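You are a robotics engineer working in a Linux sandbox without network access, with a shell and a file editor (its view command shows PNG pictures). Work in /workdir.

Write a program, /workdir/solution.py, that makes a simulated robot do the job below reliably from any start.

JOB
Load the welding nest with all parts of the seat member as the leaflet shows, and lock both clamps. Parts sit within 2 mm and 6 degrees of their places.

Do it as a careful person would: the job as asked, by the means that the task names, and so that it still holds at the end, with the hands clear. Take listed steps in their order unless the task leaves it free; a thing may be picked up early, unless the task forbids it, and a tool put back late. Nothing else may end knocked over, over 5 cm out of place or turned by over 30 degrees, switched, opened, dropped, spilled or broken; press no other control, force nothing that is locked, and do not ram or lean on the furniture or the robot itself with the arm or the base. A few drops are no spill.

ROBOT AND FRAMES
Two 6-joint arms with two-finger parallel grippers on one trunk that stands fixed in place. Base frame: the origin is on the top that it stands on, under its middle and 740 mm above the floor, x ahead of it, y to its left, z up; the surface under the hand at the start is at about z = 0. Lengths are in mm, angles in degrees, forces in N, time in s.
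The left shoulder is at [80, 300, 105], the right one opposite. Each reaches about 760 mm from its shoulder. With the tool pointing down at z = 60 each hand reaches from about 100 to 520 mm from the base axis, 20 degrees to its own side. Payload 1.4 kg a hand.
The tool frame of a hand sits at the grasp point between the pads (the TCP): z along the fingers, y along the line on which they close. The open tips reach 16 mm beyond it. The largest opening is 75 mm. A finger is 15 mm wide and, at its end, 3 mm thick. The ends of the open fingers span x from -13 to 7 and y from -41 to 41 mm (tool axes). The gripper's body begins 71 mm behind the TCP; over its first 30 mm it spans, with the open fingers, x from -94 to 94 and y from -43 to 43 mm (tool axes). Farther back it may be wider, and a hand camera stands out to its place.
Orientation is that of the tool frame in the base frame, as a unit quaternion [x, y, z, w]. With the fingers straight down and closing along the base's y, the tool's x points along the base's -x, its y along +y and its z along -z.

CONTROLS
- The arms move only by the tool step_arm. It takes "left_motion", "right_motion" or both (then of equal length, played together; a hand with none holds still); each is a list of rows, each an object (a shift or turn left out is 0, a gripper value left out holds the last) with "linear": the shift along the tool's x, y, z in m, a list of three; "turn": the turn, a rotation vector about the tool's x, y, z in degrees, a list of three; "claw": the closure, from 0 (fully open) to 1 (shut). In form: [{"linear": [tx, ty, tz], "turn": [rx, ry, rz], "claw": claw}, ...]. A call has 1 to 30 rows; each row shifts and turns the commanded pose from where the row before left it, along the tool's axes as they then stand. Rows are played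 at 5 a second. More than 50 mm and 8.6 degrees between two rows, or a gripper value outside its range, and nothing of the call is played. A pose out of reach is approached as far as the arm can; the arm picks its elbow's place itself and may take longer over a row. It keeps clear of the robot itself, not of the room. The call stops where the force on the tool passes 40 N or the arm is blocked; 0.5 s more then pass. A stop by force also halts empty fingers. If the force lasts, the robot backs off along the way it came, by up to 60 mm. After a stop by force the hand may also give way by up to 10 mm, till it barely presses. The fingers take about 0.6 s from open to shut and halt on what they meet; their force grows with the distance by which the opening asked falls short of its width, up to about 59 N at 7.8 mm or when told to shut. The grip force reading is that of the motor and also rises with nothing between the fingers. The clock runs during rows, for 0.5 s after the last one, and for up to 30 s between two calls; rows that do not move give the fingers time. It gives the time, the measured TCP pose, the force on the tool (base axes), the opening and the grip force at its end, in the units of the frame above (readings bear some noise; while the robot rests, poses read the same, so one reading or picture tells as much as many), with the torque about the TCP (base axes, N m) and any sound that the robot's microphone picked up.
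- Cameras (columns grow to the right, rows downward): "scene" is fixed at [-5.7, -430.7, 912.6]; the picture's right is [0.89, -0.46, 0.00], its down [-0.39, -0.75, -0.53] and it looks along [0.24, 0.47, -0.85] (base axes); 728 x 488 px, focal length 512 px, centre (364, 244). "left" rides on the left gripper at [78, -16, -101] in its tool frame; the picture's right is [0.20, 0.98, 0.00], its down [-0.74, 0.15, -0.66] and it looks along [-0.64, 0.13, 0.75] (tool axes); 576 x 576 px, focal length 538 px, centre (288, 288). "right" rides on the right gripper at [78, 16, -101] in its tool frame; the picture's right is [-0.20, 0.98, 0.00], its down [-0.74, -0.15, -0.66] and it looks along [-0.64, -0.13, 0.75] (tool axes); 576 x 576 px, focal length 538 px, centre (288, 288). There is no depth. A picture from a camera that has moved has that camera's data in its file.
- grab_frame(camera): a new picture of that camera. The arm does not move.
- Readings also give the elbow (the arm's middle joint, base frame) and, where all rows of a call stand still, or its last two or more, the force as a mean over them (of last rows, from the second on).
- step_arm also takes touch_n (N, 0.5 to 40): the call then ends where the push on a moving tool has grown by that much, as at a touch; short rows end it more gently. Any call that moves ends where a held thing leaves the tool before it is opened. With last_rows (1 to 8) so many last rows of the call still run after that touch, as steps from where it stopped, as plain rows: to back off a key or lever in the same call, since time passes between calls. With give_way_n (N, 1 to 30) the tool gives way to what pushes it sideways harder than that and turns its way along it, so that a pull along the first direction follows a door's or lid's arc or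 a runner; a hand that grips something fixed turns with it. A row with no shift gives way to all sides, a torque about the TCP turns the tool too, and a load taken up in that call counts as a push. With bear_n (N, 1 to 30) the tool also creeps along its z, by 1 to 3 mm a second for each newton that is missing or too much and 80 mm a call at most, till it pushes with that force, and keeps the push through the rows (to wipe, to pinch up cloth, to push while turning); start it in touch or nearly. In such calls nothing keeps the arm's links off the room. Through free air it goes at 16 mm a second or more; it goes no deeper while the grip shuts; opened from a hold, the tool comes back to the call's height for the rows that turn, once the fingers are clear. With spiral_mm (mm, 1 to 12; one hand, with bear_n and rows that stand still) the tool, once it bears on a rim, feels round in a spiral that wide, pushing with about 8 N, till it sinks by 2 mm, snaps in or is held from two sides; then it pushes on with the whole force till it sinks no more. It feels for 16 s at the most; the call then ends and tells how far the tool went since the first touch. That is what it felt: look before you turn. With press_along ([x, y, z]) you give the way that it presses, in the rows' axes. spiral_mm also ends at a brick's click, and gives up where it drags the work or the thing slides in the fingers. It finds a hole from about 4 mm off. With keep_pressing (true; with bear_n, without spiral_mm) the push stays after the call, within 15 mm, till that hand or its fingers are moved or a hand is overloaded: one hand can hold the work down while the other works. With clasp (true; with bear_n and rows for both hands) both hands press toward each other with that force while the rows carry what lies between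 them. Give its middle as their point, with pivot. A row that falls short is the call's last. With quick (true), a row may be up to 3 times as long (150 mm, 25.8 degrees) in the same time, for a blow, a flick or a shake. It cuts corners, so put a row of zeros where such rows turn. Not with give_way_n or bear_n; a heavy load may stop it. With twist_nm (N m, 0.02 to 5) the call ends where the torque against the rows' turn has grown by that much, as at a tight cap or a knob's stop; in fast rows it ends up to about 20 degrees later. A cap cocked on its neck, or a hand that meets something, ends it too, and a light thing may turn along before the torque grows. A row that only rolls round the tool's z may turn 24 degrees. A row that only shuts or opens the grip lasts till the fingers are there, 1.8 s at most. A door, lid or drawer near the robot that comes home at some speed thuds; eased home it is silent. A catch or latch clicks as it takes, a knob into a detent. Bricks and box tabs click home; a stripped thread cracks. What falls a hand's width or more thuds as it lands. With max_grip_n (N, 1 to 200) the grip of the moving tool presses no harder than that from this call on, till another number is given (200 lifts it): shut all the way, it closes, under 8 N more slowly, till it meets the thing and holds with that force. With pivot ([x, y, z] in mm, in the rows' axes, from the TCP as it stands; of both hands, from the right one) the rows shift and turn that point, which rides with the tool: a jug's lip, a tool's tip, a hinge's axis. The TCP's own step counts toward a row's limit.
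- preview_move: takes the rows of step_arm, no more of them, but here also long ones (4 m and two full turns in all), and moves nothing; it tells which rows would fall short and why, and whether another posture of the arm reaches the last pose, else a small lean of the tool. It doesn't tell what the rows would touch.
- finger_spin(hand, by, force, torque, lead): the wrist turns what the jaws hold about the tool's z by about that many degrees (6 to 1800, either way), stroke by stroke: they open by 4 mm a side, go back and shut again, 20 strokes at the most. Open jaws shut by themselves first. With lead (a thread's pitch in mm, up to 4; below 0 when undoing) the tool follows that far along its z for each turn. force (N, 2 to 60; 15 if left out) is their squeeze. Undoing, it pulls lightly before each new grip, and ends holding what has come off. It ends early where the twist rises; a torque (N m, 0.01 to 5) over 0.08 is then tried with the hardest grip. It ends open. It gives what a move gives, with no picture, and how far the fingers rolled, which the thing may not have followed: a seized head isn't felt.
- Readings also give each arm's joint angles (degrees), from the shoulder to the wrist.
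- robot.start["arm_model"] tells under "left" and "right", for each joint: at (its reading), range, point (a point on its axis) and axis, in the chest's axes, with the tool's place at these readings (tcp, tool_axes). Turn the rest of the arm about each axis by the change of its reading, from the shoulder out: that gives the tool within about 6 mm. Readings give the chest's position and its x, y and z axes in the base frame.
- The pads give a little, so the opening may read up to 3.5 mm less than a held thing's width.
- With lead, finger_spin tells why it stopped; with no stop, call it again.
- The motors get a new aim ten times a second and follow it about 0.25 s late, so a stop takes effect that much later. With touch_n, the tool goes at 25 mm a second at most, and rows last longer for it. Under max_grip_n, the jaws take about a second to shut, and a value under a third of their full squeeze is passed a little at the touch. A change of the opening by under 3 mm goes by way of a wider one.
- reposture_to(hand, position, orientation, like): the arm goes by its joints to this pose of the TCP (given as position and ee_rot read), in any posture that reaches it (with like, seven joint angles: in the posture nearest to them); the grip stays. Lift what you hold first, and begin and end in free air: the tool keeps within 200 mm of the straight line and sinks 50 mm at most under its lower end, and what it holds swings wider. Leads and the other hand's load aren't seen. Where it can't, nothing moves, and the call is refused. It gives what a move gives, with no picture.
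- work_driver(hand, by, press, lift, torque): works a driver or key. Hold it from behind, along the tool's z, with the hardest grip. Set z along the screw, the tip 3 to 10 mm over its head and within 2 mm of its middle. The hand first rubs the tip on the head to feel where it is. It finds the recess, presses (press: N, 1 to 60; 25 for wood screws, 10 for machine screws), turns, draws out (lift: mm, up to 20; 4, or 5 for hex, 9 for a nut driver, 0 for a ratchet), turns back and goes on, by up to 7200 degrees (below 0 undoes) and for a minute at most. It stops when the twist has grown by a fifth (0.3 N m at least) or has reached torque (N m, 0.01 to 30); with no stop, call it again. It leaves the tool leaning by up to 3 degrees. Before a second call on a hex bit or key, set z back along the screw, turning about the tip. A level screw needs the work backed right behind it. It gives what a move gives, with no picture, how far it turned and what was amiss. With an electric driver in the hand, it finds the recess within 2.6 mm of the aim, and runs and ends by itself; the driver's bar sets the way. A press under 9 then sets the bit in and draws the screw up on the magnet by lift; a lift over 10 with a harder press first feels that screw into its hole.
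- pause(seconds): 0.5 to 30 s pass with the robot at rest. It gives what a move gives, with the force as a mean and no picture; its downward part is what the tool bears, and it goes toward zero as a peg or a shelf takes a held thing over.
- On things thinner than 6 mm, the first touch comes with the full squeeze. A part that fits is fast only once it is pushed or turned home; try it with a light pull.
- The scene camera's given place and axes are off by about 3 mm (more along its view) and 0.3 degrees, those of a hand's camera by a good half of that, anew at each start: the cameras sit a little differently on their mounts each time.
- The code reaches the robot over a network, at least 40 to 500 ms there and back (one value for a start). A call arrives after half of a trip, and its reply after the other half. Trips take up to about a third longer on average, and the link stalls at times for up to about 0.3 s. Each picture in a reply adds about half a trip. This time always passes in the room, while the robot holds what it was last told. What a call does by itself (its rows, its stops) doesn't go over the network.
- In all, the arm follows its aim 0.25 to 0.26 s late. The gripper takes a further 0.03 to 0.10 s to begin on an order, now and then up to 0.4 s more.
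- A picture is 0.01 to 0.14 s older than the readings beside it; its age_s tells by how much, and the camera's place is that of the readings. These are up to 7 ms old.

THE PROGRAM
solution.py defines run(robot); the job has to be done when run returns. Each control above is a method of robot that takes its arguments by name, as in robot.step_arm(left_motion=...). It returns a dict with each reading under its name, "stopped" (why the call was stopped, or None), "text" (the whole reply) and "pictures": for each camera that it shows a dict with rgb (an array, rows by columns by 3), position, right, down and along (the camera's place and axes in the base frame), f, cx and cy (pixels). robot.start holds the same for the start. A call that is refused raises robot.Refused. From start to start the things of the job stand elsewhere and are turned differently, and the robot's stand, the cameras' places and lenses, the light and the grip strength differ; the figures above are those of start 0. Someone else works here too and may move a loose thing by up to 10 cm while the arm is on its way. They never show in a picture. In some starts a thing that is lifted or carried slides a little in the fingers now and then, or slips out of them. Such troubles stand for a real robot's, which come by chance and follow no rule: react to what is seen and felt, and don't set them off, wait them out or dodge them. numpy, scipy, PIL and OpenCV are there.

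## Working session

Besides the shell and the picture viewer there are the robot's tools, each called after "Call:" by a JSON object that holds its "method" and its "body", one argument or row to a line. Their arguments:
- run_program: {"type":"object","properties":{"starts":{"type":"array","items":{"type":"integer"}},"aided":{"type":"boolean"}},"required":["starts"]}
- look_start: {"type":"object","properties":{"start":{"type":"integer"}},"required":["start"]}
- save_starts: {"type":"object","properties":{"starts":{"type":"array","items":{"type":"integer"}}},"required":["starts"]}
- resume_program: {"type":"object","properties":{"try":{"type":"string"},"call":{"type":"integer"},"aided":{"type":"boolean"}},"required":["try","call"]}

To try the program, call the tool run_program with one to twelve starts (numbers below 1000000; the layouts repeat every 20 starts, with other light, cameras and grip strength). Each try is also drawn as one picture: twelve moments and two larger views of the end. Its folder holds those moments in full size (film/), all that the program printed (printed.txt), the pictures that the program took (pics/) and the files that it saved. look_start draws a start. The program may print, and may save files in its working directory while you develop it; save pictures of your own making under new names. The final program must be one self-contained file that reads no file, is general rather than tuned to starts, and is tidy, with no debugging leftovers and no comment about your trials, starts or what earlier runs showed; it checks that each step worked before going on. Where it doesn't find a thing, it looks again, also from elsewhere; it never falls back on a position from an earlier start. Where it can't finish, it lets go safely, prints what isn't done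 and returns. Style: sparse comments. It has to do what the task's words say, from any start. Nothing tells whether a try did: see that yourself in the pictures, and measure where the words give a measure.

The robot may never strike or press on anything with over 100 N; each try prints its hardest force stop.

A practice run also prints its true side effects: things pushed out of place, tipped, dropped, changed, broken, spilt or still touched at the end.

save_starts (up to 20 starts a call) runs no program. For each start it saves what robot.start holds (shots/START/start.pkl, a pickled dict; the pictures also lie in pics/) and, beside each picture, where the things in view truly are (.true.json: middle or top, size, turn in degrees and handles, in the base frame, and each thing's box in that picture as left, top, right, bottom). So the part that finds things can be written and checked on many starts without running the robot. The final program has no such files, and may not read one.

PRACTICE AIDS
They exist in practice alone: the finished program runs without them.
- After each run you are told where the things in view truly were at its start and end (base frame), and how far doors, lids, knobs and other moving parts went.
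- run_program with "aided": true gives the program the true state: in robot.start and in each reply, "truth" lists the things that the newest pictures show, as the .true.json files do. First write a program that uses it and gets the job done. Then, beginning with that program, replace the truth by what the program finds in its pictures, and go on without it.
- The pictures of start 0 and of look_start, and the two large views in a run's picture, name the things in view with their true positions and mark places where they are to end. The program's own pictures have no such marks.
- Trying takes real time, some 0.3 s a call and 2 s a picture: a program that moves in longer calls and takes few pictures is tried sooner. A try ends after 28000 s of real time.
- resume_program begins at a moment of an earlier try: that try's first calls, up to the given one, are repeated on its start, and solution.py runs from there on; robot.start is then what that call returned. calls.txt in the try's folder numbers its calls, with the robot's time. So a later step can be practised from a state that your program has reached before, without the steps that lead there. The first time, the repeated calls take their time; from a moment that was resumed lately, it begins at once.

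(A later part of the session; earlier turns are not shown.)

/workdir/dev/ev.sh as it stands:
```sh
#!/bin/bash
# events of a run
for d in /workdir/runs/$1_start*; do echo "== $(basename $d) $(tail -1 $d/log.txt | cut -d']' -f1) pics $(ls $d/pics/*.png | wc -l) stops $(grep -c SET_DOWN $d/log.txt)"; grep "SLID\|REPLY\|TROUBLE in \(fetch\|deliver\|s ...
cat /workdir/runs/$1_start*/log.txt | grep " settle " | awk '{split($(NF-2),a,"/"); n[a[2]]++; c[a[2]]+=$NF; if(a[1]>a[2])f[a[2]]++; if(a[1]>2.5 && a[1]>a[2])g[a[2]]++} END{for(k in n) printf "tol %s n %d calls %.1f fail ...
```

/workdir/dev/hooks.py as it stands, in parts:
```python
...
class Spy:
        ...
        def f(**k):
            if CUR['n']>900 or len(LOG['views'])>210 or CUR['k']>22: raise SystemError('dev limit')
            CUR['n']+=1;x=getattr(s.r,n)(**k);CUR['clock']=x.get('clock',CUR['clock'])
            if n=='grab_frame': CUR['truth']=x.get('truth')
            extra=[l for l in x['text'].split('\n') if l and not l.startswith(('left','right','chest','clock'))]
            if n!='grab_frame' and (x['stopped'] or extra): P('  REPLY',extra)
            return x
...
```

Call:
{"method": "run_program", "body": {
  "starts": [6,3,7,8],
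  "aided": true
}}

```text
start 6: the program ran to its end; ended at 1465 s after 718 calls; force stops 0; side effects: none; picture: runs/019_start6/film.png
truly, at the start (base frame, mm): narrow channel middle [168.0, 532.0, 9.0], turned -8.0 degrees; short stiffener middle [539.0, 410.0, 16.0], turned -74.0 degrees; flanged pressing middle [392.0, 519.0, 18.0], turned 66.0 degrees; crush tube middle [177.0, 242.0, 16.0], turned -97.0 degrees; seat bracket middle [220.0, -96.0, 15.0], turned -178.0 degrees; crush tube middle [444.0, 5.0, 16.0], turned 114.0 degrees; seat bracket middle [143.0, -187.0, 15.0], turned 73.0 degrees; yellow weld nut middle [216.0, 67.0, 5.0], turned -178.0 degrees; yellow weld nut middle [324.0, 19.0, 5.0], turned -92.0 degrees; red nest clamp middle [417.0, 254.0, 106.0], turned to 98.0 degrees (shut -3.0, open 98.0); orange nest clamp middle [417.0, 146.0, 106.0], turned to 98.0 degrees (shut -3.0, open 98.0)
truly, at the end (base frame, mm): narrow channel middle [315.0, 200.0, 39.0], turned -90.0 degrees; flanged pressing middle [315.0, 200.0, 48.0], turned -90.0 degrees; seat bracket middle [315.0, 142.0, 82.0], turned -90.0 degrees; seat bracket middle [315.0, 258.0, 82.0], turned 90.0 degrees; yellow weld nut middle [315.0, 172.0, 74.0], turned -120.0 degrees; yellow weld nut middle [315.0, 120.0, 74.0], turned 0.0 degrees; yellow weld nut middle [315.0, 228.0, 74.0], turned 180.0 degrees; yellow weld nut middle [315.0, 280.0, 74.0], turned -60.0 degrees
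truly, parts that move: red nest clamp turns from -3 (shut) to 98 (open) degrees: 98 at the start, -0.2 to 98 on the way, -0.2 at the end; orange nest clamp turns from -3 (shut) to 98 (open) degrees: 98 at the start, -0.2 to 98 on the way, -0.2 at the end

start 3: the program ran to its end; ended at 1718 s after 901 calls; force stops 0; side effects: none; picture: runs/019_start3/film.png
truly, at the start (base frame, mm): narrow channel middle [119.0, 505.0, 9.0], turned 138.0 degrees; short stiffener middle [523.0, 389.0, 16.0], turned -62.0 degrees; flanged pressing middle [426.0, 583.0, 18.0], turned -88.0 degrees; crush tube middle [202.0, 234.0, 16.0], turned 44.0 degrees; seat bracket middle [214.0, -10.0, 15.0], turned 92.0 degrees; crush tube middle [449.0, 305.0, 16.0], turned 179.0 degrees; seat bracket middle [218.0, -126.0, 15.0], turned 75.0 degrees; yellow weld nut middle [558.0, 154.0, 5.0], turned -177.0 degrees; yellow weld nut middle [406.0, 57.0, 5.0], turned -39.0 degrees; orange nest clamp middle [417.0, 246.0, 106.0], turned to 98.0 degrees (shut -3.0, open 98.0); red nest clamp middle [417.0, 354.0, 106.0], turned to 98.0 degrees (shut -3.0, open 98.0); leaflet middle [688.0, 389.0, 133.0], turned -91.0 degrees
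truly, at the end (base frame, mm): narrow channel middle [315.0, 300.0, 39.0], turned -90.0 degrees; flanged pressing middle [315.0, 300.0, 48.0], turned 90.0 degrees; seat bracket middle [315.0, 242.0, 82.0], turned -90.0 degrees; seat bracket middle [315.0, 358.0, 82.0], turned 91.0 degrees; yellow weld nut middle [558.0, 154.0, 5.0], turned -177.0 degrees; yellow weld nut middle [315.0, 220.0, 74.0], turned 0.0 degrees; yellow weld nut middle [315.0, 272.0, 74.0], turned -58.0 degrees; yellow weld nut middle [315.0, 380.0, 74.0], turned -1.0 degrees; orange nest clamp middle [417.0, 246.0, 106.0], turned to 98.0 degrees (shut -3.0, open 98.0); red nest clamp middle [417.0, 354.0, 106.0], turned to 98.0 degrees (shut -3.0, open 98.0); leaflet middle [688.0, 389.0, 133.0], turned -91.0 degrees; long copper arm middle [185.0, -878.0, 20.0], turned -90.0 degrees
truly, parts that move: orange nest clamp turns from -3 (shut) to 98 (open) degrees: 98 at the start, 98 to 98 on the way, 98 at the end; red nest clamp turns from -3 (shut) to 98 (open) degrees: 98 at the start, 98 to 98 on the way, 98 at the end
EXC 901 SystemError('dev limit')

start 7: the program ran to its end; ended at 1101 s after 554 calls; force stops 1, the hardest at 50 N; side effects: nest hat is still touched; picture: runs/019_start7/film.png
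truly, at the start (base frame, mm): narrow channel middle [177.0, 18.0, 9.0], turned -88.0 degrees; flanged pressing middle [358.0, 216.0, 18.0], turned 161.0 degrees; crush tube middle [455.0, -149.0, 16.0], turned 118.0 degrees; seat bracket middle [187.0, -199.0, 15.0], turned 69.0 degrees; crush tube middle [540.0, -225.0, 16.0], turned -79.0 degrees; seat bracket middle [354.0, -423.0, 15.0], turned -171.0 degrees; yellow weld nut middle [512.0, -383.0, 5.0], turned 39.0 degrees; yellow weld nut middle [84.0, -596.0, 5.0], turned 6.0 degrees; yellow weld nut middle [258.0, -373.0, 5.0], turned 68.0 degrees; yellow weld nut middle [212.0, -411.0, 5.0], turned -115.0 degrees; orange nest clamp middle [417.0, -254.0, 106.0], turned to 98.0 degrees (shut -3.0, open 98.0); red nest clamp middle [417.0, -146.0, 106.0], turned to 98.0 degrees (shut -3.0, open 98.0); notebook middle [730.0, 350.0, 7.0], turned -98.0 degrees; leaflet middle [700.0, -252.0, 133.0], turned -86.0 degrees
truly, at the end (base frame, mm): narrow channel middle [315.0, -200.0, 39.0], turned -90.0 degrees; short stiffener middle [315.0, -200.0, 48.0], turned -90.0 degrees; flanged pressing middle [185.0, -38.0, 59.0], turned 90.0 degrees; crush tube middle [315.0, -120.0, 48.0], turned -46.0 degrees; seat bracket middle [187.0, -199.0, 15.0], turned 69.0 degrees; crush tube middle [315.0, -280.0, 48.0], turned -60.0 degrees; seat bracket middle [354.0, -423.0, 15.0], turned -171.0 degrees; yellow weld nut middle [512.0, -383.0, 5.0], turned 39.0 degrees; yellow weld nut middle [84.0, -596.0, 5.0], turned 6.0 degrees; yellow weld nut middle [258.0, -373.0, 5.0], turned 68.0 degrees; yellow weld nut middle [212.0, -411.0, 5.0], turned -115.0 degrees; red nest clamp middle [414.0, -146.0, 112.0],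 turned to 86.9 degrees (shut -3.0, open 98.0); orange nest clamp middle [417.0, -254.0, 106.0], turned to 98.0 degrees (shut -3.0, open 98.0)
truly, parts that move: orange nest clamp turns from -3 (shut) to 98 (open) degrees: 98 at the start, 98 to 98 on the way, 98 at the end; red nest clamp turns from -3 (shut) to 98 (open) degrees: 98 at the start, 26.7 to 98 on the way, 86.9 at the end
EXC 554 Trouble('the flanged pressing is not seen in the fingers')

start 8: the program ran to its end; ended at 1155 s after 686 calls; force stops 0; side effects: none; picture: runs/019_start8/film.png
truly, at the start (base frame, mm): narrow channel middle [129.0, 553.0, 9.0], turned 56.0 degrees; short stiffener middle [503.0, 535.0, 16.0], turned -96.0 degrees; flanged pressing middle [361.0, 573.0, 18.0], turned 92.0 degrees; crush tube middle [457.0, 258.0, 16.0], turned 82.0 degrees; seat bracket middle [512.0, 368.0, 15.0], turned -90.0 degrees; crush tube middle [431.0, 86.0, 16.0], turned 142.0 degrees; seat bracket middle [278.0, -141.0, 15.0], turned -29.0 degrees; yellow weld nut middle [331.0, 149.0, 5.0], turned -2.0 degrees; yellow weld nut middle [327.0, 73.0, 5.0], turned 129.0 degrees; yellow weld nut middle [495.0, 125.0, 5.0], turned -178.0 degrees; yellow weld nut middle [374.0, 24.0, 5.0], turned -175.0 degrees; red nest clamp middle [417.0, 354.0, 106.0], turned to 98.0 degrees (shut -3.0, open 98.0); orange nest clamp middle [417.0, 246.0, 107.0], turned to 97.0 degrees (shut -3.0, open 98.0)
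truly, at the end (base frame, mm): narrow channel middle [315.0, 300.0, 39.0], turned -90.0 degrees; flanged pressing middle [315.0, 300.0, 48.0], turned -90.0 degrees; seat bracket middle [315.0, 358.0, 82.0], turned 89.0 degrees; seat bracket middle [315.0, 242.0, 82.0], turned -90.0 degrees; yellow weld nut middle [315.0, 328.0, 74.0], turned -122.0 degrees; yellow weld nut middle [315.0, 220.0, 74.0], turned 0.0 degrees; yellow weld nut middle [315.0, 272.0, 74.0], turned -180.0 degrees; yellow weld nut middle [315.0, 380.0, 74.0], turned -60.0 degrees; red nest clamp middle [369.0, 354.0, 121.0], turned to -0.2 degrees (shut -3.0, open 98.0); long copper arm middle [185.0, -878.0, 20.0], turned -90.0 degrees
truly, parts that move: red nest clamp turns from -3 (shut) to 98 (open) degrees: 98 at the start, -0.2 to 98 on the way, -0.2 at the end; orange nest clamp turns from -3 (shut) to 98 (open) degrees: 97 at the start, -0.2 to 98 on the way, -0.2 at the end
```

```bash
cd /workdir; cat >> dev/ev.sh <<'E'
cat /workdir/runs/$1_start*/log.txt | grep " settle " | awk '{split($(NF-2),a,"/"); n[a[2]]++; c[a[2]]+=$NF; if(a[1]>a[2])f[a[2]]++; if(a[1]>2.5 && a[1]>a[2])g[a[2]]++} END{for(k in n) printf "tol %s n %d calls %.1f fail %d bad %d; ", k,n[k],c[k]/n[k],f[k],g[k]; print ""}'
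E
dev/ev.sh 019
```

```text
== 019_start3 [901 t1718 c166 pics 157 stops 1
[53 t153 c24]   SLID channel [-0.1 -0.1 -6.  -0.7 -0.7 -0.1]
[178 t432 c61]   TROUBLE in fetch : the way to the crush tube is blocked
[200 t477 c70]   SLID tube [-3.   1.8  2.9  6.3  0.1 -0. ]
[332 t717 c95]   TROUBLE in deliver : the flanged pressing does not go onto the pins
[531 t1072 c125]   TROUBLE in fetch : the way to the yellow weld nut is blocked
    if CUR['n']>900 or len(LOG['views'])>210 or CUR['k']>22: raise SystemError('dev limit')
SystemError: dev limit
== 019_start6 [718 t1465 c171 pics 161 stops 1
[246 t568 c78]   REPLY ['stopped in row 12 (left hand): the held thing left the tool; the commanded pose is now the measured one']
[246 t568 c78]   TROUBLE in fetch : stopped in row 12 (left hand): the held thing left the tool; the commanded pose is now the measured one
[325 t711 c90]   TROUBLE in fetch : the way to the seat bracket is blocked
[522 t1064 c131]   TROUBLE in fetch : the way to the yellow weld nut is blocked
[528 t1083 c139]   TROUBLE in fetch : the yellow weld nut is not where it was
[558 t1134 c147]   REPLY ['stopped in row 9 (left hand): the held thing left the tool; the commanded pose is now the measured one']
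[558 t1134 c147]   TROUBLE in fetch : stopped in row 9 (left hand): the held thing left the tool; the commanded pose is now the measured one
[593 t1201 c159]   TROUBLE in fetch : the yellow weld nut is not seen in the fingers
== 019_start7 [554 t1100 c124 pics 117 stops 18
[152 t386 c64]   TROUBLE in fetch : the fingers missed the crush tube
[187 t452 c79]   SLID tube [-16.    0.9  16.    1.9  55.6   0.1]
[187 t452 c79]   TROUBLE in fetch : the crush tube is not seen in the fingers
[190 t461 c80]   SLID tube [ 14.7   0.1  -0.1  -0.  -49.5   1.2]
[233 t530 c83]   TROUBLE in deliver : the crush tube does not go onto the pins
[399 t820 c98]   REPLY ['stops so far: 1, the hardest at 50 N', 'stopped in row 5 (right hand): the force on the tool passed its limit at 50 N (the readings are from after the stop); the commanded pos
[399 t820 c98]   TROUBLE in deliver : stopped in row 5 (right hand): the force on the tool passed its limit at 50 N (the readings are from after the stop); the commanded pose is now the measured one
[400 t822 c98]   REPLY ['stops so far: 1, the hardest at 50 N']
[508 t1025 c113]   TROUBLE in fetch : the flanged pressing is not seen in the fingers
[509 t1028 c113]   REPLY ['stops so far: 1, the hardest at 50 N']
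== 019_start8 [686 t1155 c176 pics 141 stops 3
[110 t201 c39]   SLID tube [ -4.2  -0.7  -3.7   3.2 -16.4   0. ]
[112 t209 c41]   SLID tube [ 0.9  1.5  8.9  1.7 20.3  1.3]
[271 t436 c64]   TROUBLE in deliver : the flanged pressing does not go onto the pins
[275 t448 c66]   SLID pressing [-4.7 -0.1 -1.4 -0.8 27.1  0.5]
[576 t934 c150]   TROUBLE in fetch : the yellow weld nut is not where it was
tol  n 1 calls 0.0 fail 1 bad 1; tol 1.1 n 37 calls 3.6 fail 2 bad 2; tol 0.7 n 18 calls 8.2 fail 8 bad 4; tol 0.9 n 59 calls 4.6 fail 7 bad 4; tol 2.0 n 59 calls 1.8 fail 4 bad 4; tol 1.5 n 55 calls 3.5 fail 6 bad 5; tol 2 n 10 calls 2.1 fail 0 bad 0; tol 2.5 n 70 calls 2.6 fail 10 bad 10; tol 3 n 10 calls 1.4 fail 0 bad 0; 
```

```bash
cd /workdir; ls; wc -l src/*.py; cat src/f_arm.py
```

```text
dev
pics
runs
shots
solution.py
src
start0
tmp
  166 src/a_geom.py
  122 src/b_models.py
  227 src/c_vision.py
  144 src/d_chart.py
   69 src/e_filter.py
  239 src/f_arm.py
   74 src/g_room.py
  226 src/h_cell.py
  400 src/i_job.py
 1667 total
# ---------------------------------------------------------------- arms

DOWN = np.diag([-1.0, 1, -1])
LINKS = np.array([(20, 0, 0), (0, 0, 264), (245, 0, 60), (74, 0, 0), (0, 0, 0), (166.3, 0, -44)])
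FRICTION, FRICTION_PER_NM = np.array([0.3, 0.38, 0.76, 1.25, 1.0, 0.85]), np.array([0, 0.14, 0.08, 0, 0, 0])
BACKLASH = np.array([0.16, 0.04, 0.02, 0.1, 0.1, 0.03])
DRIFT = np.array([0.12, 0.12, 0.15, 0.2, 0.2, 0.2])
WOBBLE = np.array([1.2, 1.2, 1.2, 0.4, 0.4, 0.4])
FLEX = np.array([0, 0.1, 0.1, 0.4, 0.2, 0])
SOFTNESS = np.array([0.4, 0.4, 0.4, 2.3, 2.3, 2.3])
PARKED = (-10, -11, 79, 0, 0)


class Trouble(Exception):
    """A step did not work."""


def chain(q):
    """The tool's pose and the joints' points and axes, from the arm's first joint."""
    R, p, points, axes = np.eye(3), np.zeros(3), [], []
    for angle, axis, link in zip(q, (2, 1, 1, 1, 2, 0), LINKS):
        points.append(p)
        axes.append(R[:, axis])
        R = R @ (rx, ry, rz)[axis](angle)
        p = p + R @ link
    return frame(R @ ry(90), p), np.array(points), np.array(axes)


def unchain(T):
    """The joint angles for a tool pose, or None."""
    x, y, z = apply(T, (-44, 0, -166.3))
    swing = math.atan2(y, x)
    M = rz(-math.degrees(swing)) @ T[:3, :3] @ ry(-90)
    pitch = math.atan2(-M[2, 0], M[0, 0])
    r, z = math.hypot(x, y) - 20 - 74 * math.cos(pitch), z + 74 * math.sin(pitch)
    upper, fore, span = 264, math.hypot(245, 60), math.hypot(r, z)
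    if not 40 < span < upper + fore - 3:
        return None
    shoulder = math.atan2(r, z) - math.acos((upper ** 2 + span ** 2 - fore ** 2) / (2 * upper * span))
    elbow = math.asin((upper ** 2 + fore ** 2 - span ** 2) / (2 * upper * fore)) + math.atan2(60, 245)
    return np.degrees([swing, shoulder, elbow, pitch - shoulder - elbow,
                       math.asin(np.clip(M[1, 0], -1, 1)), math.atan2(-M[1, 2], M[1, 1])])


def torques(q, masses):
    """What masses at the elbow, wrist and tool put on each joint, in N m."""
    T, points, axes = chain(q)
    total = np.zeros(6)
    for mass, place, joints in zip(masses, (points[2], points[4], T[:3, 3]), (2, 4, 6)):
        lever = place - points[:joints]
        total[:joints] += 0.00981 * mass * (lever[:, 0] * axes[:joints, 1] - lever[:, 1] * axes[:joints, 0])
    return total


class Arm:
    """An arm steered by its joints: q is where they read, aim is where they are told to be."""

    def __init__(self, robot, side, estimate):
        self.robot, self.side, self.estimate = robot, side, estimate
        self.sign = 1 if side == 'left' else -1
        self.limits = np.array([(-147, 147), (-87, 117), (-87, 84), (-87.4, 87.4), (-87, 87), (-117, 117)]).T
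        self.offsets, self.drift = estimate.add([1.3] * 6), estimate.add(DRIFT)
        self.flex, self.foot = estimate.add([0, 0.08, 0.2, 0.4, 0.35, 0]), estimate.add([6, 3, 4])
        self.tip, self.wobble = estimate.add([1, 1, 2.5, 0.5, 0.5, 0.6]), estimate.add(WOBBLE)
        estimate.mean[self.flex], estimate.mean[self.tip[3]] = FLEX, -0.7 * self.sign
        self.base = np.rint(robot.start[side + '_position'] - chain(self.angles(robot.start))[0][:3, 3])
        self.read(robot.start)
        self.aim, self.slack = self.q.copy(), np.zeros(6)
        self.held, self.grasp, self.load, self.tried = None, None, 0.0, False
        self.adrift, self.heard = False, 0

    def angles(self, reply):
        a, s = reply[self.side + '_joint angles'], self.sign
        return np.array([-s * a[0], a[1], a[3] - 90, a[4], s * (a[5] - 90), -s * a[6]])

    def read(self, reply):
        q = self.angles(reply)
        T, points, axes = chain(q)
        J = np.radians(np.cross(axes, T[:3, 3] - points))
        self.q = q + J @ np.linalg.solve(J.T @ J + 4 * np.eye(3), reply[self.side + '_position'] - self.base - T[:3, 3])
        self.posture = list(reply[self.side + '_joint angles'])
        self.width, self.force = reply[self.side + '_width'], np.array(reply[self.side + '_wrist_force'])

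    def reckon(self, tool):
        q = unchain(shift(*-self.base) @ tool)
        if q is not None and np.abs(q - self.q).max() < 3:
            self.q = q

    def strain(self, q):
        return torques(q, (1.15, 1.25, 0.35 + self.load))

    def friction(self, q):
        return FRICTION + FRICTION_PER_NM * np.abs(self.strain(q))

    def sag(self, q):
        return SOFTNESS * torques(q, (0, 0, self.load)) + (0, 0, 0.15, 0, 0, 0)

    def states(self):
        return [*self.offsets, *self.drift, *self.flex, *self.foot, *self.tip, *self.wobble]

    def pose(self, q=None):
        """Where the tool truly is at these readings, as far as the pictures have told."""
        q, x = self.q if q is None else q, self.estimate.mean
        q = q + x[self.offsets] + x[self.drift] + x[self.flex] * (self.strain(q) - (0, 4.5, 3.7, 0, 0, 0)) - self.slack
        return shift(*self.base + x[self.foot]) @ nudge(chain(q)[0], x[self.tip] + x[self.wobble])

    def links(self, q=None):
        """The arm as capsules: both ends and a radius."""
        q = self.q if q is None else q
        _, points, axes = chain(q)
        _, shoulder, elbow, wrist, hand, _ = self.base + points
        bend = elbow + rz(q[0]) @ ry(q[1] + q[2]) @ (30, 0, 45)
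        return [(shoulder, elbow, 47), (elbow, bend, 52), (bend, wrist, 48), (wrist, hand, 48), (hand, hand + 45 * axes[4], 42)]

    def column(self):
        return self.base * (1, 1, 0), self.base, 50

    def plate(self):
        return np.mgrid[-40:41:10, -104:105:8, 8:9].reshape(3, -1).T + self.base * (1, 1, 0)

    def leeway(self, q):
        return -1 if q is None else min((q - self.limits[0]).min(), (self.limits[1] - q).min())

    def joints(self, T, leeway=1.0, rounds=2):
        """The readings at which the tool is at T, or None."""
        q = unchain(shift(*-self.base) @ T)
        for _ in range(rounds):
            if q is not None and self.leeway(q) > -12:
                q = unchain(chain(q)[0] @ inv(self.pose(q)) @ T)
        return q if self.leeway(q) >= leeway else None

    def joints_near(self, T, rounds=2):
        """As joints, but the tool leans outward as far as it must."""
        x, y, _ = T[:3, 3] - self.base
        for lean in range(0, 45, 4):
            q = self.joints(frame(rot(lean * unit(np.array([y, -x, 0]))) @ T[:3, :3], T[:3, 3]), 2.0, rounds)
            if q is not None:
                return q
        return None

    def play(self, rows, **options):
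        for k in range(0, len(rows), 30):
            try:
                reply = self.robot.step_arm(**{self.side + '_motion': rows[k:k + 30]}, **options)
            except self.robot.Refused as refusal:
                raise Trouble(str(refusal)) from refusal
            self.read(reply)
            self.heard += reply['text'].count('click')
            if reply['stopped']:
                self.aim, self.adrift = self.q.copy(), True
                raise Trouble(reply['stopped'])
        return reply

    def anchor(self):
        """After a stop the commanded pose is known only roughly, so command it outright."""
        T = chain(self.aim)[0]
        with contextlib.suppress(self.robot.Refused):
            self.read(self.robot.reposture_to(hand=self.side, position=(self.base + T[:3, 3]).tolist(), like=self.posture,
                                              orientation=Rotation.from_matrix(T[:3, :3]).as_quat().tolist()))
            self.adrift = False

    def steer(self, aims, rest):
        aims = [self.aim, *np.clip(aims, *self.limits)]
        start = self.q
        try:
            self.play([row for a, b in zip(aims, aims[1:]) for row in make_rows(chain(a)[0], chain(b)[0])] + [{}] * rest)
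            self.aim = aims[-1]
        finally:
            self.slack = np.clip(self.slack + self.q - start, -BACKLASH, BACKLASH)
            self.estimate.fade(self.drift, DRIFT, 0.97 * math.exp(-norm(self.q - start) / 60))
            self.estimate.fade(self.wobble, WOBBLE, math.exp(-norm(self.q - start) / 60))

    def follow(self, path, pace=35):
        """Go through these joint angles, leading each joint by what its friction holds back."""
        if any(q is None for q in path):
            raise Trouble('out of reach')
        aims, q = [], self.q
        lead = self.aim - q + self.sag(q)
        for goal in path:
            way = goal - q
            span = gap(chain(q)[0], chain(goal)[0])
            count = math.ceil(max(norm(span[:3]), 5 * norm(span[3:]), 5 * np.abs(way).max(), 1) / pace)
            for q in np.linspace(q, goal, count + 1)[1:]:
                lead = self.friction(q) * np.clip(lead / self.friction(q) + 5 * way / count, -1, 1)
                aims.append(q + lead - self.sag(q))
        self.steer(aims, 4 if np.abs(way).max() > 1.5 else 1)
        self.slack = np.where(np.abs(way) > 1, np.sign(way) * BACKLASH, self.slack)

    def move(self, T, pace=20):
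        """Go straight to T."""
        start = self.pose()
        way = gap(start, T)
        steps = np.linspace(0, 1, 2 + int(norm(way[:3]) / 20))[1:-1]
        path = [self.joints_near(nudge(start, s * way)) for s in steps]
        goal = self.joints(T, 0.5)
        self.follow(path + [self.joints_near(T) if goal is None else goal], pace)

    def errors(self, T, points, q=None):
        return (apply(self.pose(q), points) - apply(T, points)) * (1, 1, 0.6)

    def correction(self, T, points):
        """The turns of as few joints as will do to bring these points of the tool to where they lie at T."""
        def residual(q):
            return np.r_[self.errors(T, points, q).ravel() / len(points) ** 0.5, 0.35 * gap(T, self.pose(q))[3:]]

        now = residual(self.q)
        J = np.array([10 * (residual(self.q + step) - now) for step in 0.1 * np.eye(6)]).T
        prices = np.array([0.08, 0.15, np.interp(self.q[2], (-55, -20), (0.9, 0.2)), 0.08, 0.05, 0.05])
        options = []
        for used in itertools.product((0, 1), repeat=6):
            way = -np.linalg.solve((J * used).T @ (J * used) + 0.05 * np.eye(6), (J * used).T @ now)
            options.append((norm(now + J @ way) + prices @ used, way))
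        return least(options[1:])[1]

    def settle(self, T, tolerance, points=((0, 0, 10),), tries=10):
        """Correct the last millimetres by kicks, since a steady push makes a stuck joint jump too far."""
        boosts = np.zeros((2, 6))
        for _ in range(tries):
            if norm(self.errors(T, points), 1).max() < tolerance:
                break
            start, way = self.q, self.correction(T, points)
            entry = (way > 0).astype(int), range(6)
            kick = np.sign(way) * (1.3 * self.friction(start) + boosts[entry]) + np.clip(0.7 * way, -0.5, 0.5)
            rest = start + way - self.sag(start)
            self.steer([rest + kick, rest], 1)
            shortfall = 0.8 - (self.q - start) / (way + 1e-9)
            boosts[entry] = np.clip(boosts[entry] + 0.45 * (np.abs(way) > 0.07) * np.clip(shortfall, -1, 1), -0.7, 1.3)
        return norm(self.errors(T, points), 1).max()

    def open_to(self, width):
        if abs(width - self.width) > 2:
            self.play([{'claw': float(np.clip(1 - width / 75, 0, 1))}, {}])


def make_rows(A, B):
    way = gap(A, B)
    count = math.ceil(max(norm(way[:3]) / 48, norm(way[3:]) / 8.4, 1e-9))
    return [{'linear': (rot(-way[3:] * k / count) @ way[:3] / count / 1000).tolist(), 'turn': (way[3:] / count).tolist()}
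            for k in range(count)]
```

```bash
cd /workdir; cat src/i_job.py | head -520
```

```text
# ---------------------------------------------------------------- handling parts

class Grasp:
    """A tool pose in a part's frame. Only a square grasp will do for loading the nest."""

    def __init__(self, kind, turn, roll, pitch, along):
        skew = turn % kind.period % 180
        self.width = kind.width if not skew else 2 if kind is BRACKET else 22
        self.opening = min(75, self.width + 22)
        self.square = not (skew or roll or along)
        self.cost = (pitch / 13) ** 2 + abs(roll) * (1 if kind is NUT else 0.5) + 6 * bool(skew) + abs(along) / 5
        T = shift(along, 0, 0) @ frame(rz(turn) @ rx(roll) @ ry(-pitch) @ DOWN, kind.hold)
        tips = [(x, s * self.width / 2, z) for x, z in ((7, 16), (-7, 16), (-13, 9), (-31, -14)) for s in (-1, 1)]
        floor = max(2, kind.tips - self.width * math.sin(math.radians(abs(roll))))
        self.pose = T @ shift(0, 0, (floor - apply(T, tips)[:, 2].min()) / T[2, 2])
        self.headroom = (floor - kind.body.high[2] - 8) / T[2, 2]


@functools.lru_cache(None)
def grasps(kind):
    turns = {BRACKET: (0, 90, 180, 270), NUT: (0, 15, 30, 45)}.get(kind, (0,))
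    rolls = (0, 7, -7) if kind in (NUT, TUBE) else (0, 7, -7, 14, -14, 22, -22)
    pitches = (0, 8, -8, 16, -16, 24, -24, 32, -32, 38, -38, 44, -44)
    places = (0, 25, -25) if kind is STIFFENER else (0,)
    return sorted((Grasp(kind, *way) for way in itertools.product(turns, rolls, pitches, places)), key=lambda g: g.cost)


def back(T, distance):
    return T @ shift(0, 0, -distance)


def up(T, height):
    return shift(0, 0, height) @ T


class Job(Bench):
    def table_effort(self, room, T, grasp):
        """The effort of working on the table with the tool at T, and how far to open the fingers for it."""
        options, shunned = [], sum(40 for failed in self.failures if norm(gap(failed, T)) < 22)
        for opening in (grasp.opening, grasp.width + 12):
            effort = room.effort([T, back(T, grasp.headroom)], back(T, 65), make_hand(opening, room.arm.sign))
            options.append((effort + shunned + 3 * len(options), opening))
            if effort < 8:
                break
        return least(options)

    def take(self, room, kind, pose, grasp):
        """The least effort of a grasp over the turns that leave the part looking the same, and that turn."""
        return least((self.table_effort(room, pose @ turn @ grasp.pose, grasp)[0], turn) for turn in kind.turns)

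    def give(self, room, kind, seat, tool):
        def effort(T):
            hand = make_hand(kind.width + 6, room.arm.sign)
            return room.effort([T, up(T, kind.rise + 5)], up(T, PIN_TOP + 22 - seat[2, 3]), hand)

        return least((effort(self.nest.pose() @ seat @ turn @ tool), seat @ turn) for turn in kind.turns)

    def gives(self, kind, seat):
        """The least effort of loading a part, and by how much it is harder with each arm and square grasp."""
        efforts = {}
        for room in (self.room(arm) for arm in self.arms):
            for grasp in grasps(kind):
                if grasp.square:
                    efforts[room.arm, grasp] = self.give(room, kind, seat, grasp.pose)[0] / 2 + grasp.cost
        easiest = min(efforts.values())
        if math.isinf(easiest):
            raise Trouble(f'the place of the {kind.name} is out of reach')
        return easiest, {way: effort - easiest for way, effort in efforts.items()}

    def plan(self, part, pose, gives, detour=30, limit=math.inf):
        """The effort, arm, grasp and turn with which to pick up a part, for the nest or else for a stop."""
        best, rooms = (limit, None, None, None), {arm: self.room(arm, part) for arm in self.arms}
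        ways = [(min(gives.get((arm, grasp), math.inf), detour + grasp.cost), arm, grasp)
                for arm in self.arms for grasp in grasps(part.kind)]
        for cost, arm, grasp in sorted(ways, key=lambda way: way[0]):
            if cost + 1 >= best[0]:
                break
            effort, turn = self.take(rooms[arm], part.kind, pose, grasp)
            best = least([best, (cost + effort, arm, grasp, turn)])
        return best

    def choose_stop(self, arm, gives):
        """Where to put the held part down so that it can be loaded from there."""
        part, room, best = arm.held, self.room(arm), (math.inf, None)
        grasp = copy.copy(arm.grasp)
        grasp.pose = inv(part.local())
        for count, (risk, pose) in enumerate(self.free_places(part, arm, min(gives, key=gives.get)[0])):
            effort, turn = self.take(room, part.kind, pose, grasp)
            if effort + risk < best[0]:
                onward = self.plan(part, pose, gives, math.inf, 200)[0]
                best = least([best, (effort + risk + onward, pose @ turn)])
            if best[0] < 8 + count or count > 80:
                break
        if best[1] is None:
            raise Trouble(f'no room to put the {part.kind.name} down')
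        return best[1]

    def free_places(self, part, first, second):
        """Poses on the table with the risk that it is not bare there, the handiest for both arms first."""
        cloud = self.room(first, part).cloud
        cloud = cloud[cloud[:, 2] < 200]
        grid = np.array(list(itertools.product(range(100, 520, 20), range(-660, 661, 20))), float)
        gaps = cKDTree(cloud[:, :2]).query(grid)[0]
        tall = cKDTree(cloud[cloud[:, 2] > 50, :2]).query(grid)[0]
        risks = cv2.blur(np.where(self.area, 200.0 * (self.doubt > 0), 2000), (30, 30))

        def risk(points):
            return ndimage.map_coordinates(risks, ((points[:, :2] - CORNER) / CELL).T, order=0, cval=2000)

        cost = sum(((norm(grid - arm.base[:2], 1) - 300) / 60) ** 2 for arm in (first, second))
        cost += 250 / (gaps + 1) + 400 / (tall + 1) + norm(grid - part.pose()[:2, 3], 1) / 300 + risk(grid) / 10
        tried = []
        for x, y in grid[np.argsort(cost)][:500]:
            for yaw in range(0, part.kind.period, 30):
                pose = frame(rz(yaw), (x, y, 0))
                flat = apply(inv(pose), cloud * (1, 1, 0) + (0, 0, 5))
                fresh = all(norm(np.subtract((x, y, 2 * yaw), old)) > 55 for old in tried)
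                if fresh and part.kind.hull.distance(flat).min() > 18:
                    tried.append((x, y, 2 * yaw))
                    yield risk(apply(pose, part.kind.core)).mean(), pose

    def sight(self, arm, part):
        view = self.look(arm.side)
        self.see_nest(view)
        count, share = self.in_sight(view, part)
        if count > 25 and self.observe(view, part).score < 0.45 and (share > 0.6 or count > 200):
            raise Trouble(f'the {part.kind.name} is not where it was')

    def fetch(self, kind, gives):
        """Pick up the handiest loose part of a kind."""
        self.search(lambda: all(sum(part.kind is k for part in self.parts) >= len(k.seats) for k in KINDS), 8)
        if not self.loose(kind):
            self.doubt, self.phantoms = self.doubt + 0.3 * self.area, []
            self.search(lambda: self.loose(kind), 25)
        if not self.loose(kind):
            raise Trouble(f'no {kind.name} is to be found')
        best = (math.inf, None)
        for part in sorted(self.loose(kind), key=lambda part: -part.score)[:len(kind.seats)]:
            best = least([best, (*self.plan(part, part.pose(), gives, limit=best[0]), part)])
        if best[1] is None:
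            self.forget(part)
            raise Trouble(f'the {kind.name} cannot be grasped')
        effort, arm, grasp, turn, part = best
        self.align(arm)
        self.park(self.other(arm))
        expected = part.pose()
        opening = self.table_effort(self.room(arm, part), expected @ turn @ grasp.pose, grasp)[1]
        self.travel(arm, arm.joints_near(back(expected @ turn @ grasp.pose, 65)), opening)
        arm.open_to(opening)
        part.loosen(on_table(6, 4 * (kind is not TUBE)))
        self.review(self.look(arm.side))
        now, opening = self.table_effort(self.room(arm, part), part.pose() @ turn @ grasp.pose, grasp)
        if part not in self.parts or norm(gap(expected, part.pose())) > 30 or now > effort + 15:
            raise Trouble(f'the {kind.name} is not where it was')
        self.failures.append(part.pose() @ turn @ grasp.pose)
        self.pick(arm, part, turn, grasp, opening)
        self.failures.pop()

    def pick(self, arm, part, turn, grasp, opening):
        kind = part.kind
        arm.open_to(opening)
        for distance, tolerance in ((grasp.headroom, 2.5), (3, 1.5)):
            T = back(part.pose() @ turn @ grasp.pose, distance)
            arm.move(T, 15)
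            if arm.settle(T, tolerance) > 6:
                raise Trouble(f'the way to the {kind.name} is blocked')
            self.sight(arm, part)
        if arm.settle(part.pose() @ turn @ grasp.pose, 0.7 if kind is NUT else 1.1, tries=14) > 3:
            raise Trouble(f'the way to the {kind.name} is blocked')
        local = inv(arm.pose()) @ part.pose() @ turn
        local = shift(0, -apply(local @ grasp.pose, (0, 0, 0))[1], 0) @ local
        arm.open_to(0)
        if not max(0.3, grasp.width - 6) < arm.width < grasp.width + (3 if grasp.square else 12):
            arm.open_to(opening)
            raise Trouble(f'the fingers missed the {kind.name}')
        part.put(local, IN_HAND, arm)
        arm.held, arm.load, arm.grasp, arm.tried = part, kind.mass, grasp, False
        arm.move(back(arm.pose(), 60), 15)
        self.check_hold(arm, np.array([1.5, 0.7, 1.5, 1, 2.5, 2] if grasp.square else [3, 3, 3, 8, 8, 10]))

    def check_hold(self, arm, spread=IN_HAND):
        """Measure how the part lies in the fingers, in which it may have slid."""
        part, view = arm.held, self.look(arm.side)
        local, others = part.local(), self.bodies(part)
        slides = np.diag([6 + part.kind.reach / 6, 0, 6, 0, 12, 0])
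        ways = np.array([100 * gap(local, nudge(np.eye(4), slide / 100) @ local) for slide in slides])
        wide = ways.T @ ways + np.diag(spread ** 2)
        fit = locate(view, part.body, part.pose(), spread, others)
        far = locate(view, part.body, part.pose(), wide, others, tries=5000, keep=5)
        slide = gap(part.pose(), far.pose)
        merit = far.score * min(1, far.count / (fit.count + 1)) ** 0.5 - 0.015 * slide @ np.linalg.solve(wide, slide)
        if far.score > 0.5 and (merit > fit.score + 0.03 or fit.score < 0.45):
            fit, local = far, inv(arm.pose()) @ far.pose
        part.put(local, spread, arm)
        if self.observe(view, part, 0.47, start=fit.pose).score < 0.47:
            raise Trouble(f'the {part.kind.name} is not seen in the fingers')
        return self.see_nest(view)

    def let_go(self, arm, width, parent=None):
        part, pose = arm.held, arm.held.pose()
        arm.held, arm.load = None, 0.0
        if parent:
            part.put(inv(parent.pose()) @ pose, PLAY, parent)
        else:
            part.put(frame(rz(yaw_of(pose)), pose[:3, 3] * (1, 1, 0)), on_table(3, 3))
        arm.open_to(width)

    def set_down(self, arm, pose):
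        part = arm.held
        self.travel(arm, arm.joints_near(back(pose @ inv(part.local()), 60)))
        self.check_hold(arm)
        T = pose @ inv(part.local())
        arm.move(up(T, 8), 15)
        arm.settle(up(T, 6), 2.5, apply(part.local(), part.kind.hull.points))
        arm.move(up(T, -1), 5)
        self.let_go(arm, arm.width + 22)
        arm.move(back(T, 65))

    def insert(self, arm, seat):
        part = arm.held
        kind = part.kind

        def goal(height):
            shy = np.interp(height - kind.rise, (8, 16), (0, -3))
            return self.nest.pose() @ shift(shy, 0, height) @ seat @ inv(part.local())

        def holes():
            return apply(part.local(), kind.holes)

        def height():
            return (apply(inv(self.nest.pose() @ seat) @ part.pose(), kind.holes) - kind.holes)[:, 2].mean()

        def check():
            self.check_hold(arm)
            if arm.joints(goal(0), 0.5) is None or arm.joints(goal(kind.rise), 0.5) is None:
                raise Trouble(f'the {kind.name} lies awkwardly in the fingers')

        self.travel(arm, arm.joints_near(goal(PIN_TOP + 22 - seat[2, 3])))
        check()
        for _ in range(4):
            arm.follow([arm.joints_near(goal(kind.rise + above)) for above in (18, 9)], 12)
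            arm.settle(goal(kind.rise + 7), 2.0, holes())
            check()
            arm.settle(goal(kind.rise + 4), 0.9, holes(), 10)
            level = kind.rise + 4
            while 1 < height() < level + 8 and level > -5:
                level -= 4 if level > kind.rise - 12 else np.clip(level, 3, 10)
                arm.move(goal(level), 8)
            if height() < 3.5:
                self.let_go(arm, kind.width + 8, self.nest)
                self.leave_nest(arm, PIN_TOP + 15 - seat[2, 3])
                return
        raise Trouble(f'the {kind.name} does not go onto the pins')

    def leave_nest(self, arm, height):
        """Rise with the hand leaning away from the clamps' pads."""
        tips = frame(self.nest.pose()[:3, :3], apply(arm.pose(), (0, 0, 8)))
        path = [tips @ frame(ry(-4), (x, 0, z)) @ inv(tips) @ arm.pose() for x, z in ((-1, 14), (-3, 28), (-10, height))]
        arm.follow([arm.joints_near(T) for T in path], 12)

    def check_seat(self, arm, part, seat):
        view = self.look(arm.side)
        part.put(seat, PLAY, self.nest)
        self.see_nest(view)
        self.observe(view, part)
        part.seat = seat
        self.dress_nest()

    def deliver(self, arm, seat, easiest, gives):
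        """Load the held part if it is well held for that, else put it down for another grasp."""
        part = arm.held
        square = max(abs((part.local() @ turn)[1, 1]) for turn in part.kind.turns) > 0.985
        if square and not arm.tried:
            effort, target = self.give(self.room(arm), part.kind, seat, inv(part.local()))
            if effort / 2 < easiest + 50:
                arm.tried = True
                self.insert(arm, target)
                self.check_seat(arm, part, seat)
                return
        self.set_down(arm, self.choose_stop(arm, gives))

    def recover(self):
        """Get the hands clear after a step went wrong, and notice a lost part."""
        for arm in self.arms:
            with contextlib.suppress(Trouble):
                if arm.held:
                    arm.play([{}] * 5)
                    if arm.width < max(0.3, arm.grasp.width - 11):
                        self.forget(arm.held)
                        arm.held, arm.load = None, 0.0
                if arm.adrift or arm.pose()[2, 3] < 65:
                    arm.move(back(arm.pose(), 45), 15)
                if arm.adrift:
                    arm.anchor()

    def persist(self, step, done, tries):
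        trouble = Trouble('too many tries')
        for _ in range(tries):
            try:
                step()
            except Trouble as error:
                trouble = error
                self.recover()
            if done():
                return
        raise trouble

    def load(self, kind, seat):
        easiest, gives = self.gives(kind, seat)

        def step():
            holding = [arm for arm in self.arms if arm.held]
            return self.deliver(holding[0], seat, easiest, gives) if holding else self.fetch(kind, gives)

        self.persist(step, lambda: any(part.seat is seat for part in self.parts), 16)

    def see_clamp(self, view, clamp):
        """Measure how far a lever is open."""
        self.dress_nest(clamp)
        self.see_nest(view)
        for angle in sorted([clamp.angle, *range(5, 100, 15)], key=lambda angle: abs(angle - clamp.angle)):
            clamp.put(clamp.at(angle), [0.3, 0.3, 0.3, 0.1, 6, 0.1], self.nest)
            seen = self.observe(view, clamp, 0.55).score >= 0.55
            if seen:
                clamp.angle = float(np.clip(rotvec(clamp.local()[:3, :3])[1], Clamp.SHUT, Clamp.OPEN))
                break
        self.dress_nest()
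        return seen

    def swing(self, clamp, point, width, goal, grip):
        """Take a lever at this point of it and turn it to the angle goal."""
        def tool(angle, pitch):
            return self.nest.pose() @ frame(ry(-pitch) @ DOWN, apply(clamp.at(angle), point))

        def effort(room, angle, pitch):
            T = tool(angle, pitch)
            return room.effort([T], back(T, 50), make_hand(width + 20, room.arm.sign))

        self.dress_nest(clamp)
        rooms = [self.room(arm) for arm in self.arms]
        self.dress_nest()
        pitches = range(-16, 49, 8)
        efforts = {room: [[effort(room, angle, p) for p in pitches] for angle in (clamp.angle, goal)] for room in rooms}
        cost, arm, first, last = least((a + b + abs(q - p - min(24, clamp.angle - goal)) / 4 + (p / 20) ** 2, room.arm, p, q)
                                       for room, (starts, ends) in efforts.items()
                                       for a, p in zip(starts, pitches) for b, q in zip(ends, pitches))
        if math.isinf(cost):
            raise Trouble(f'the {clamp.name} is out of reach')
        self.park(self.other(arm))
        self.travel(arm, arm.joints_near(back(tool(clamp.angle, first), 50)), width + 20)
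        arm.open_to(width + 20)
        self.see_clamp(self.look(arm.side), clamp)
        for distance, tolerance in ((30, 3), (0, 2)):
            arm.move(back(tool(clamp.angle, first), distance), 15)
            arm.settle(back(tool(clamp.angle, first), distance), tolerance)
        try:
            arm.play([{'claw': 1}, {}], max_grip_n=grip)
            if abs(arm.width - width) > 5:
                raise Trouble(f'the fingers missed the {clamp.name}')
            arc = np.linspace((clamp.angle, first), (goal, last), 2 + int((clamp.angle - goal) / 3))[1:]
            arm.follow([arm.joints_near(tool(angle, pitch)) for angle, pitch in arc], 8)
            clamp.angle = max(goal, -3)
            self.dress_nest()
        finally:
            arm.play([{'claw': 1 - (width + 20) / 75}, {}], max_grip_n=200)
            arm.move(back(arm.pose(), 50))
        self.see_clamp(self.look(arm.side), clamp)

    def lock(self, clamp):
        def step():
            if clamp.angle > 45:
                self.swing(clamp, (-78, 0, 0), 11, 28, 8)
            else:
                self.swing(clamp, (0, 0, 78), 18, -12, 200)

        self.persist(step, lambda: clamp.angle < 5, 7)

    def survey(self):
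        for arm in self.arms:
            self.find_fingers(arm)
        self.review(self.look('scene'))
        for arm in self.arms:
            self.park(arm)
        self.search(lambda: self.nest.base is not None, 12)
        if self.nest.base is None:
            raise Trouble('the nest is not to be found')

    def work(self):
        self.survey()
        for kind in KINDS:
            for seat in kind.seats:
                self.load(kind, seat)
        for clamp in self.clamps:
            self.lock(clamp)
        for arm in self.arms:
            self.park(arm)


def run(robot):
    Job(robot).work()
```

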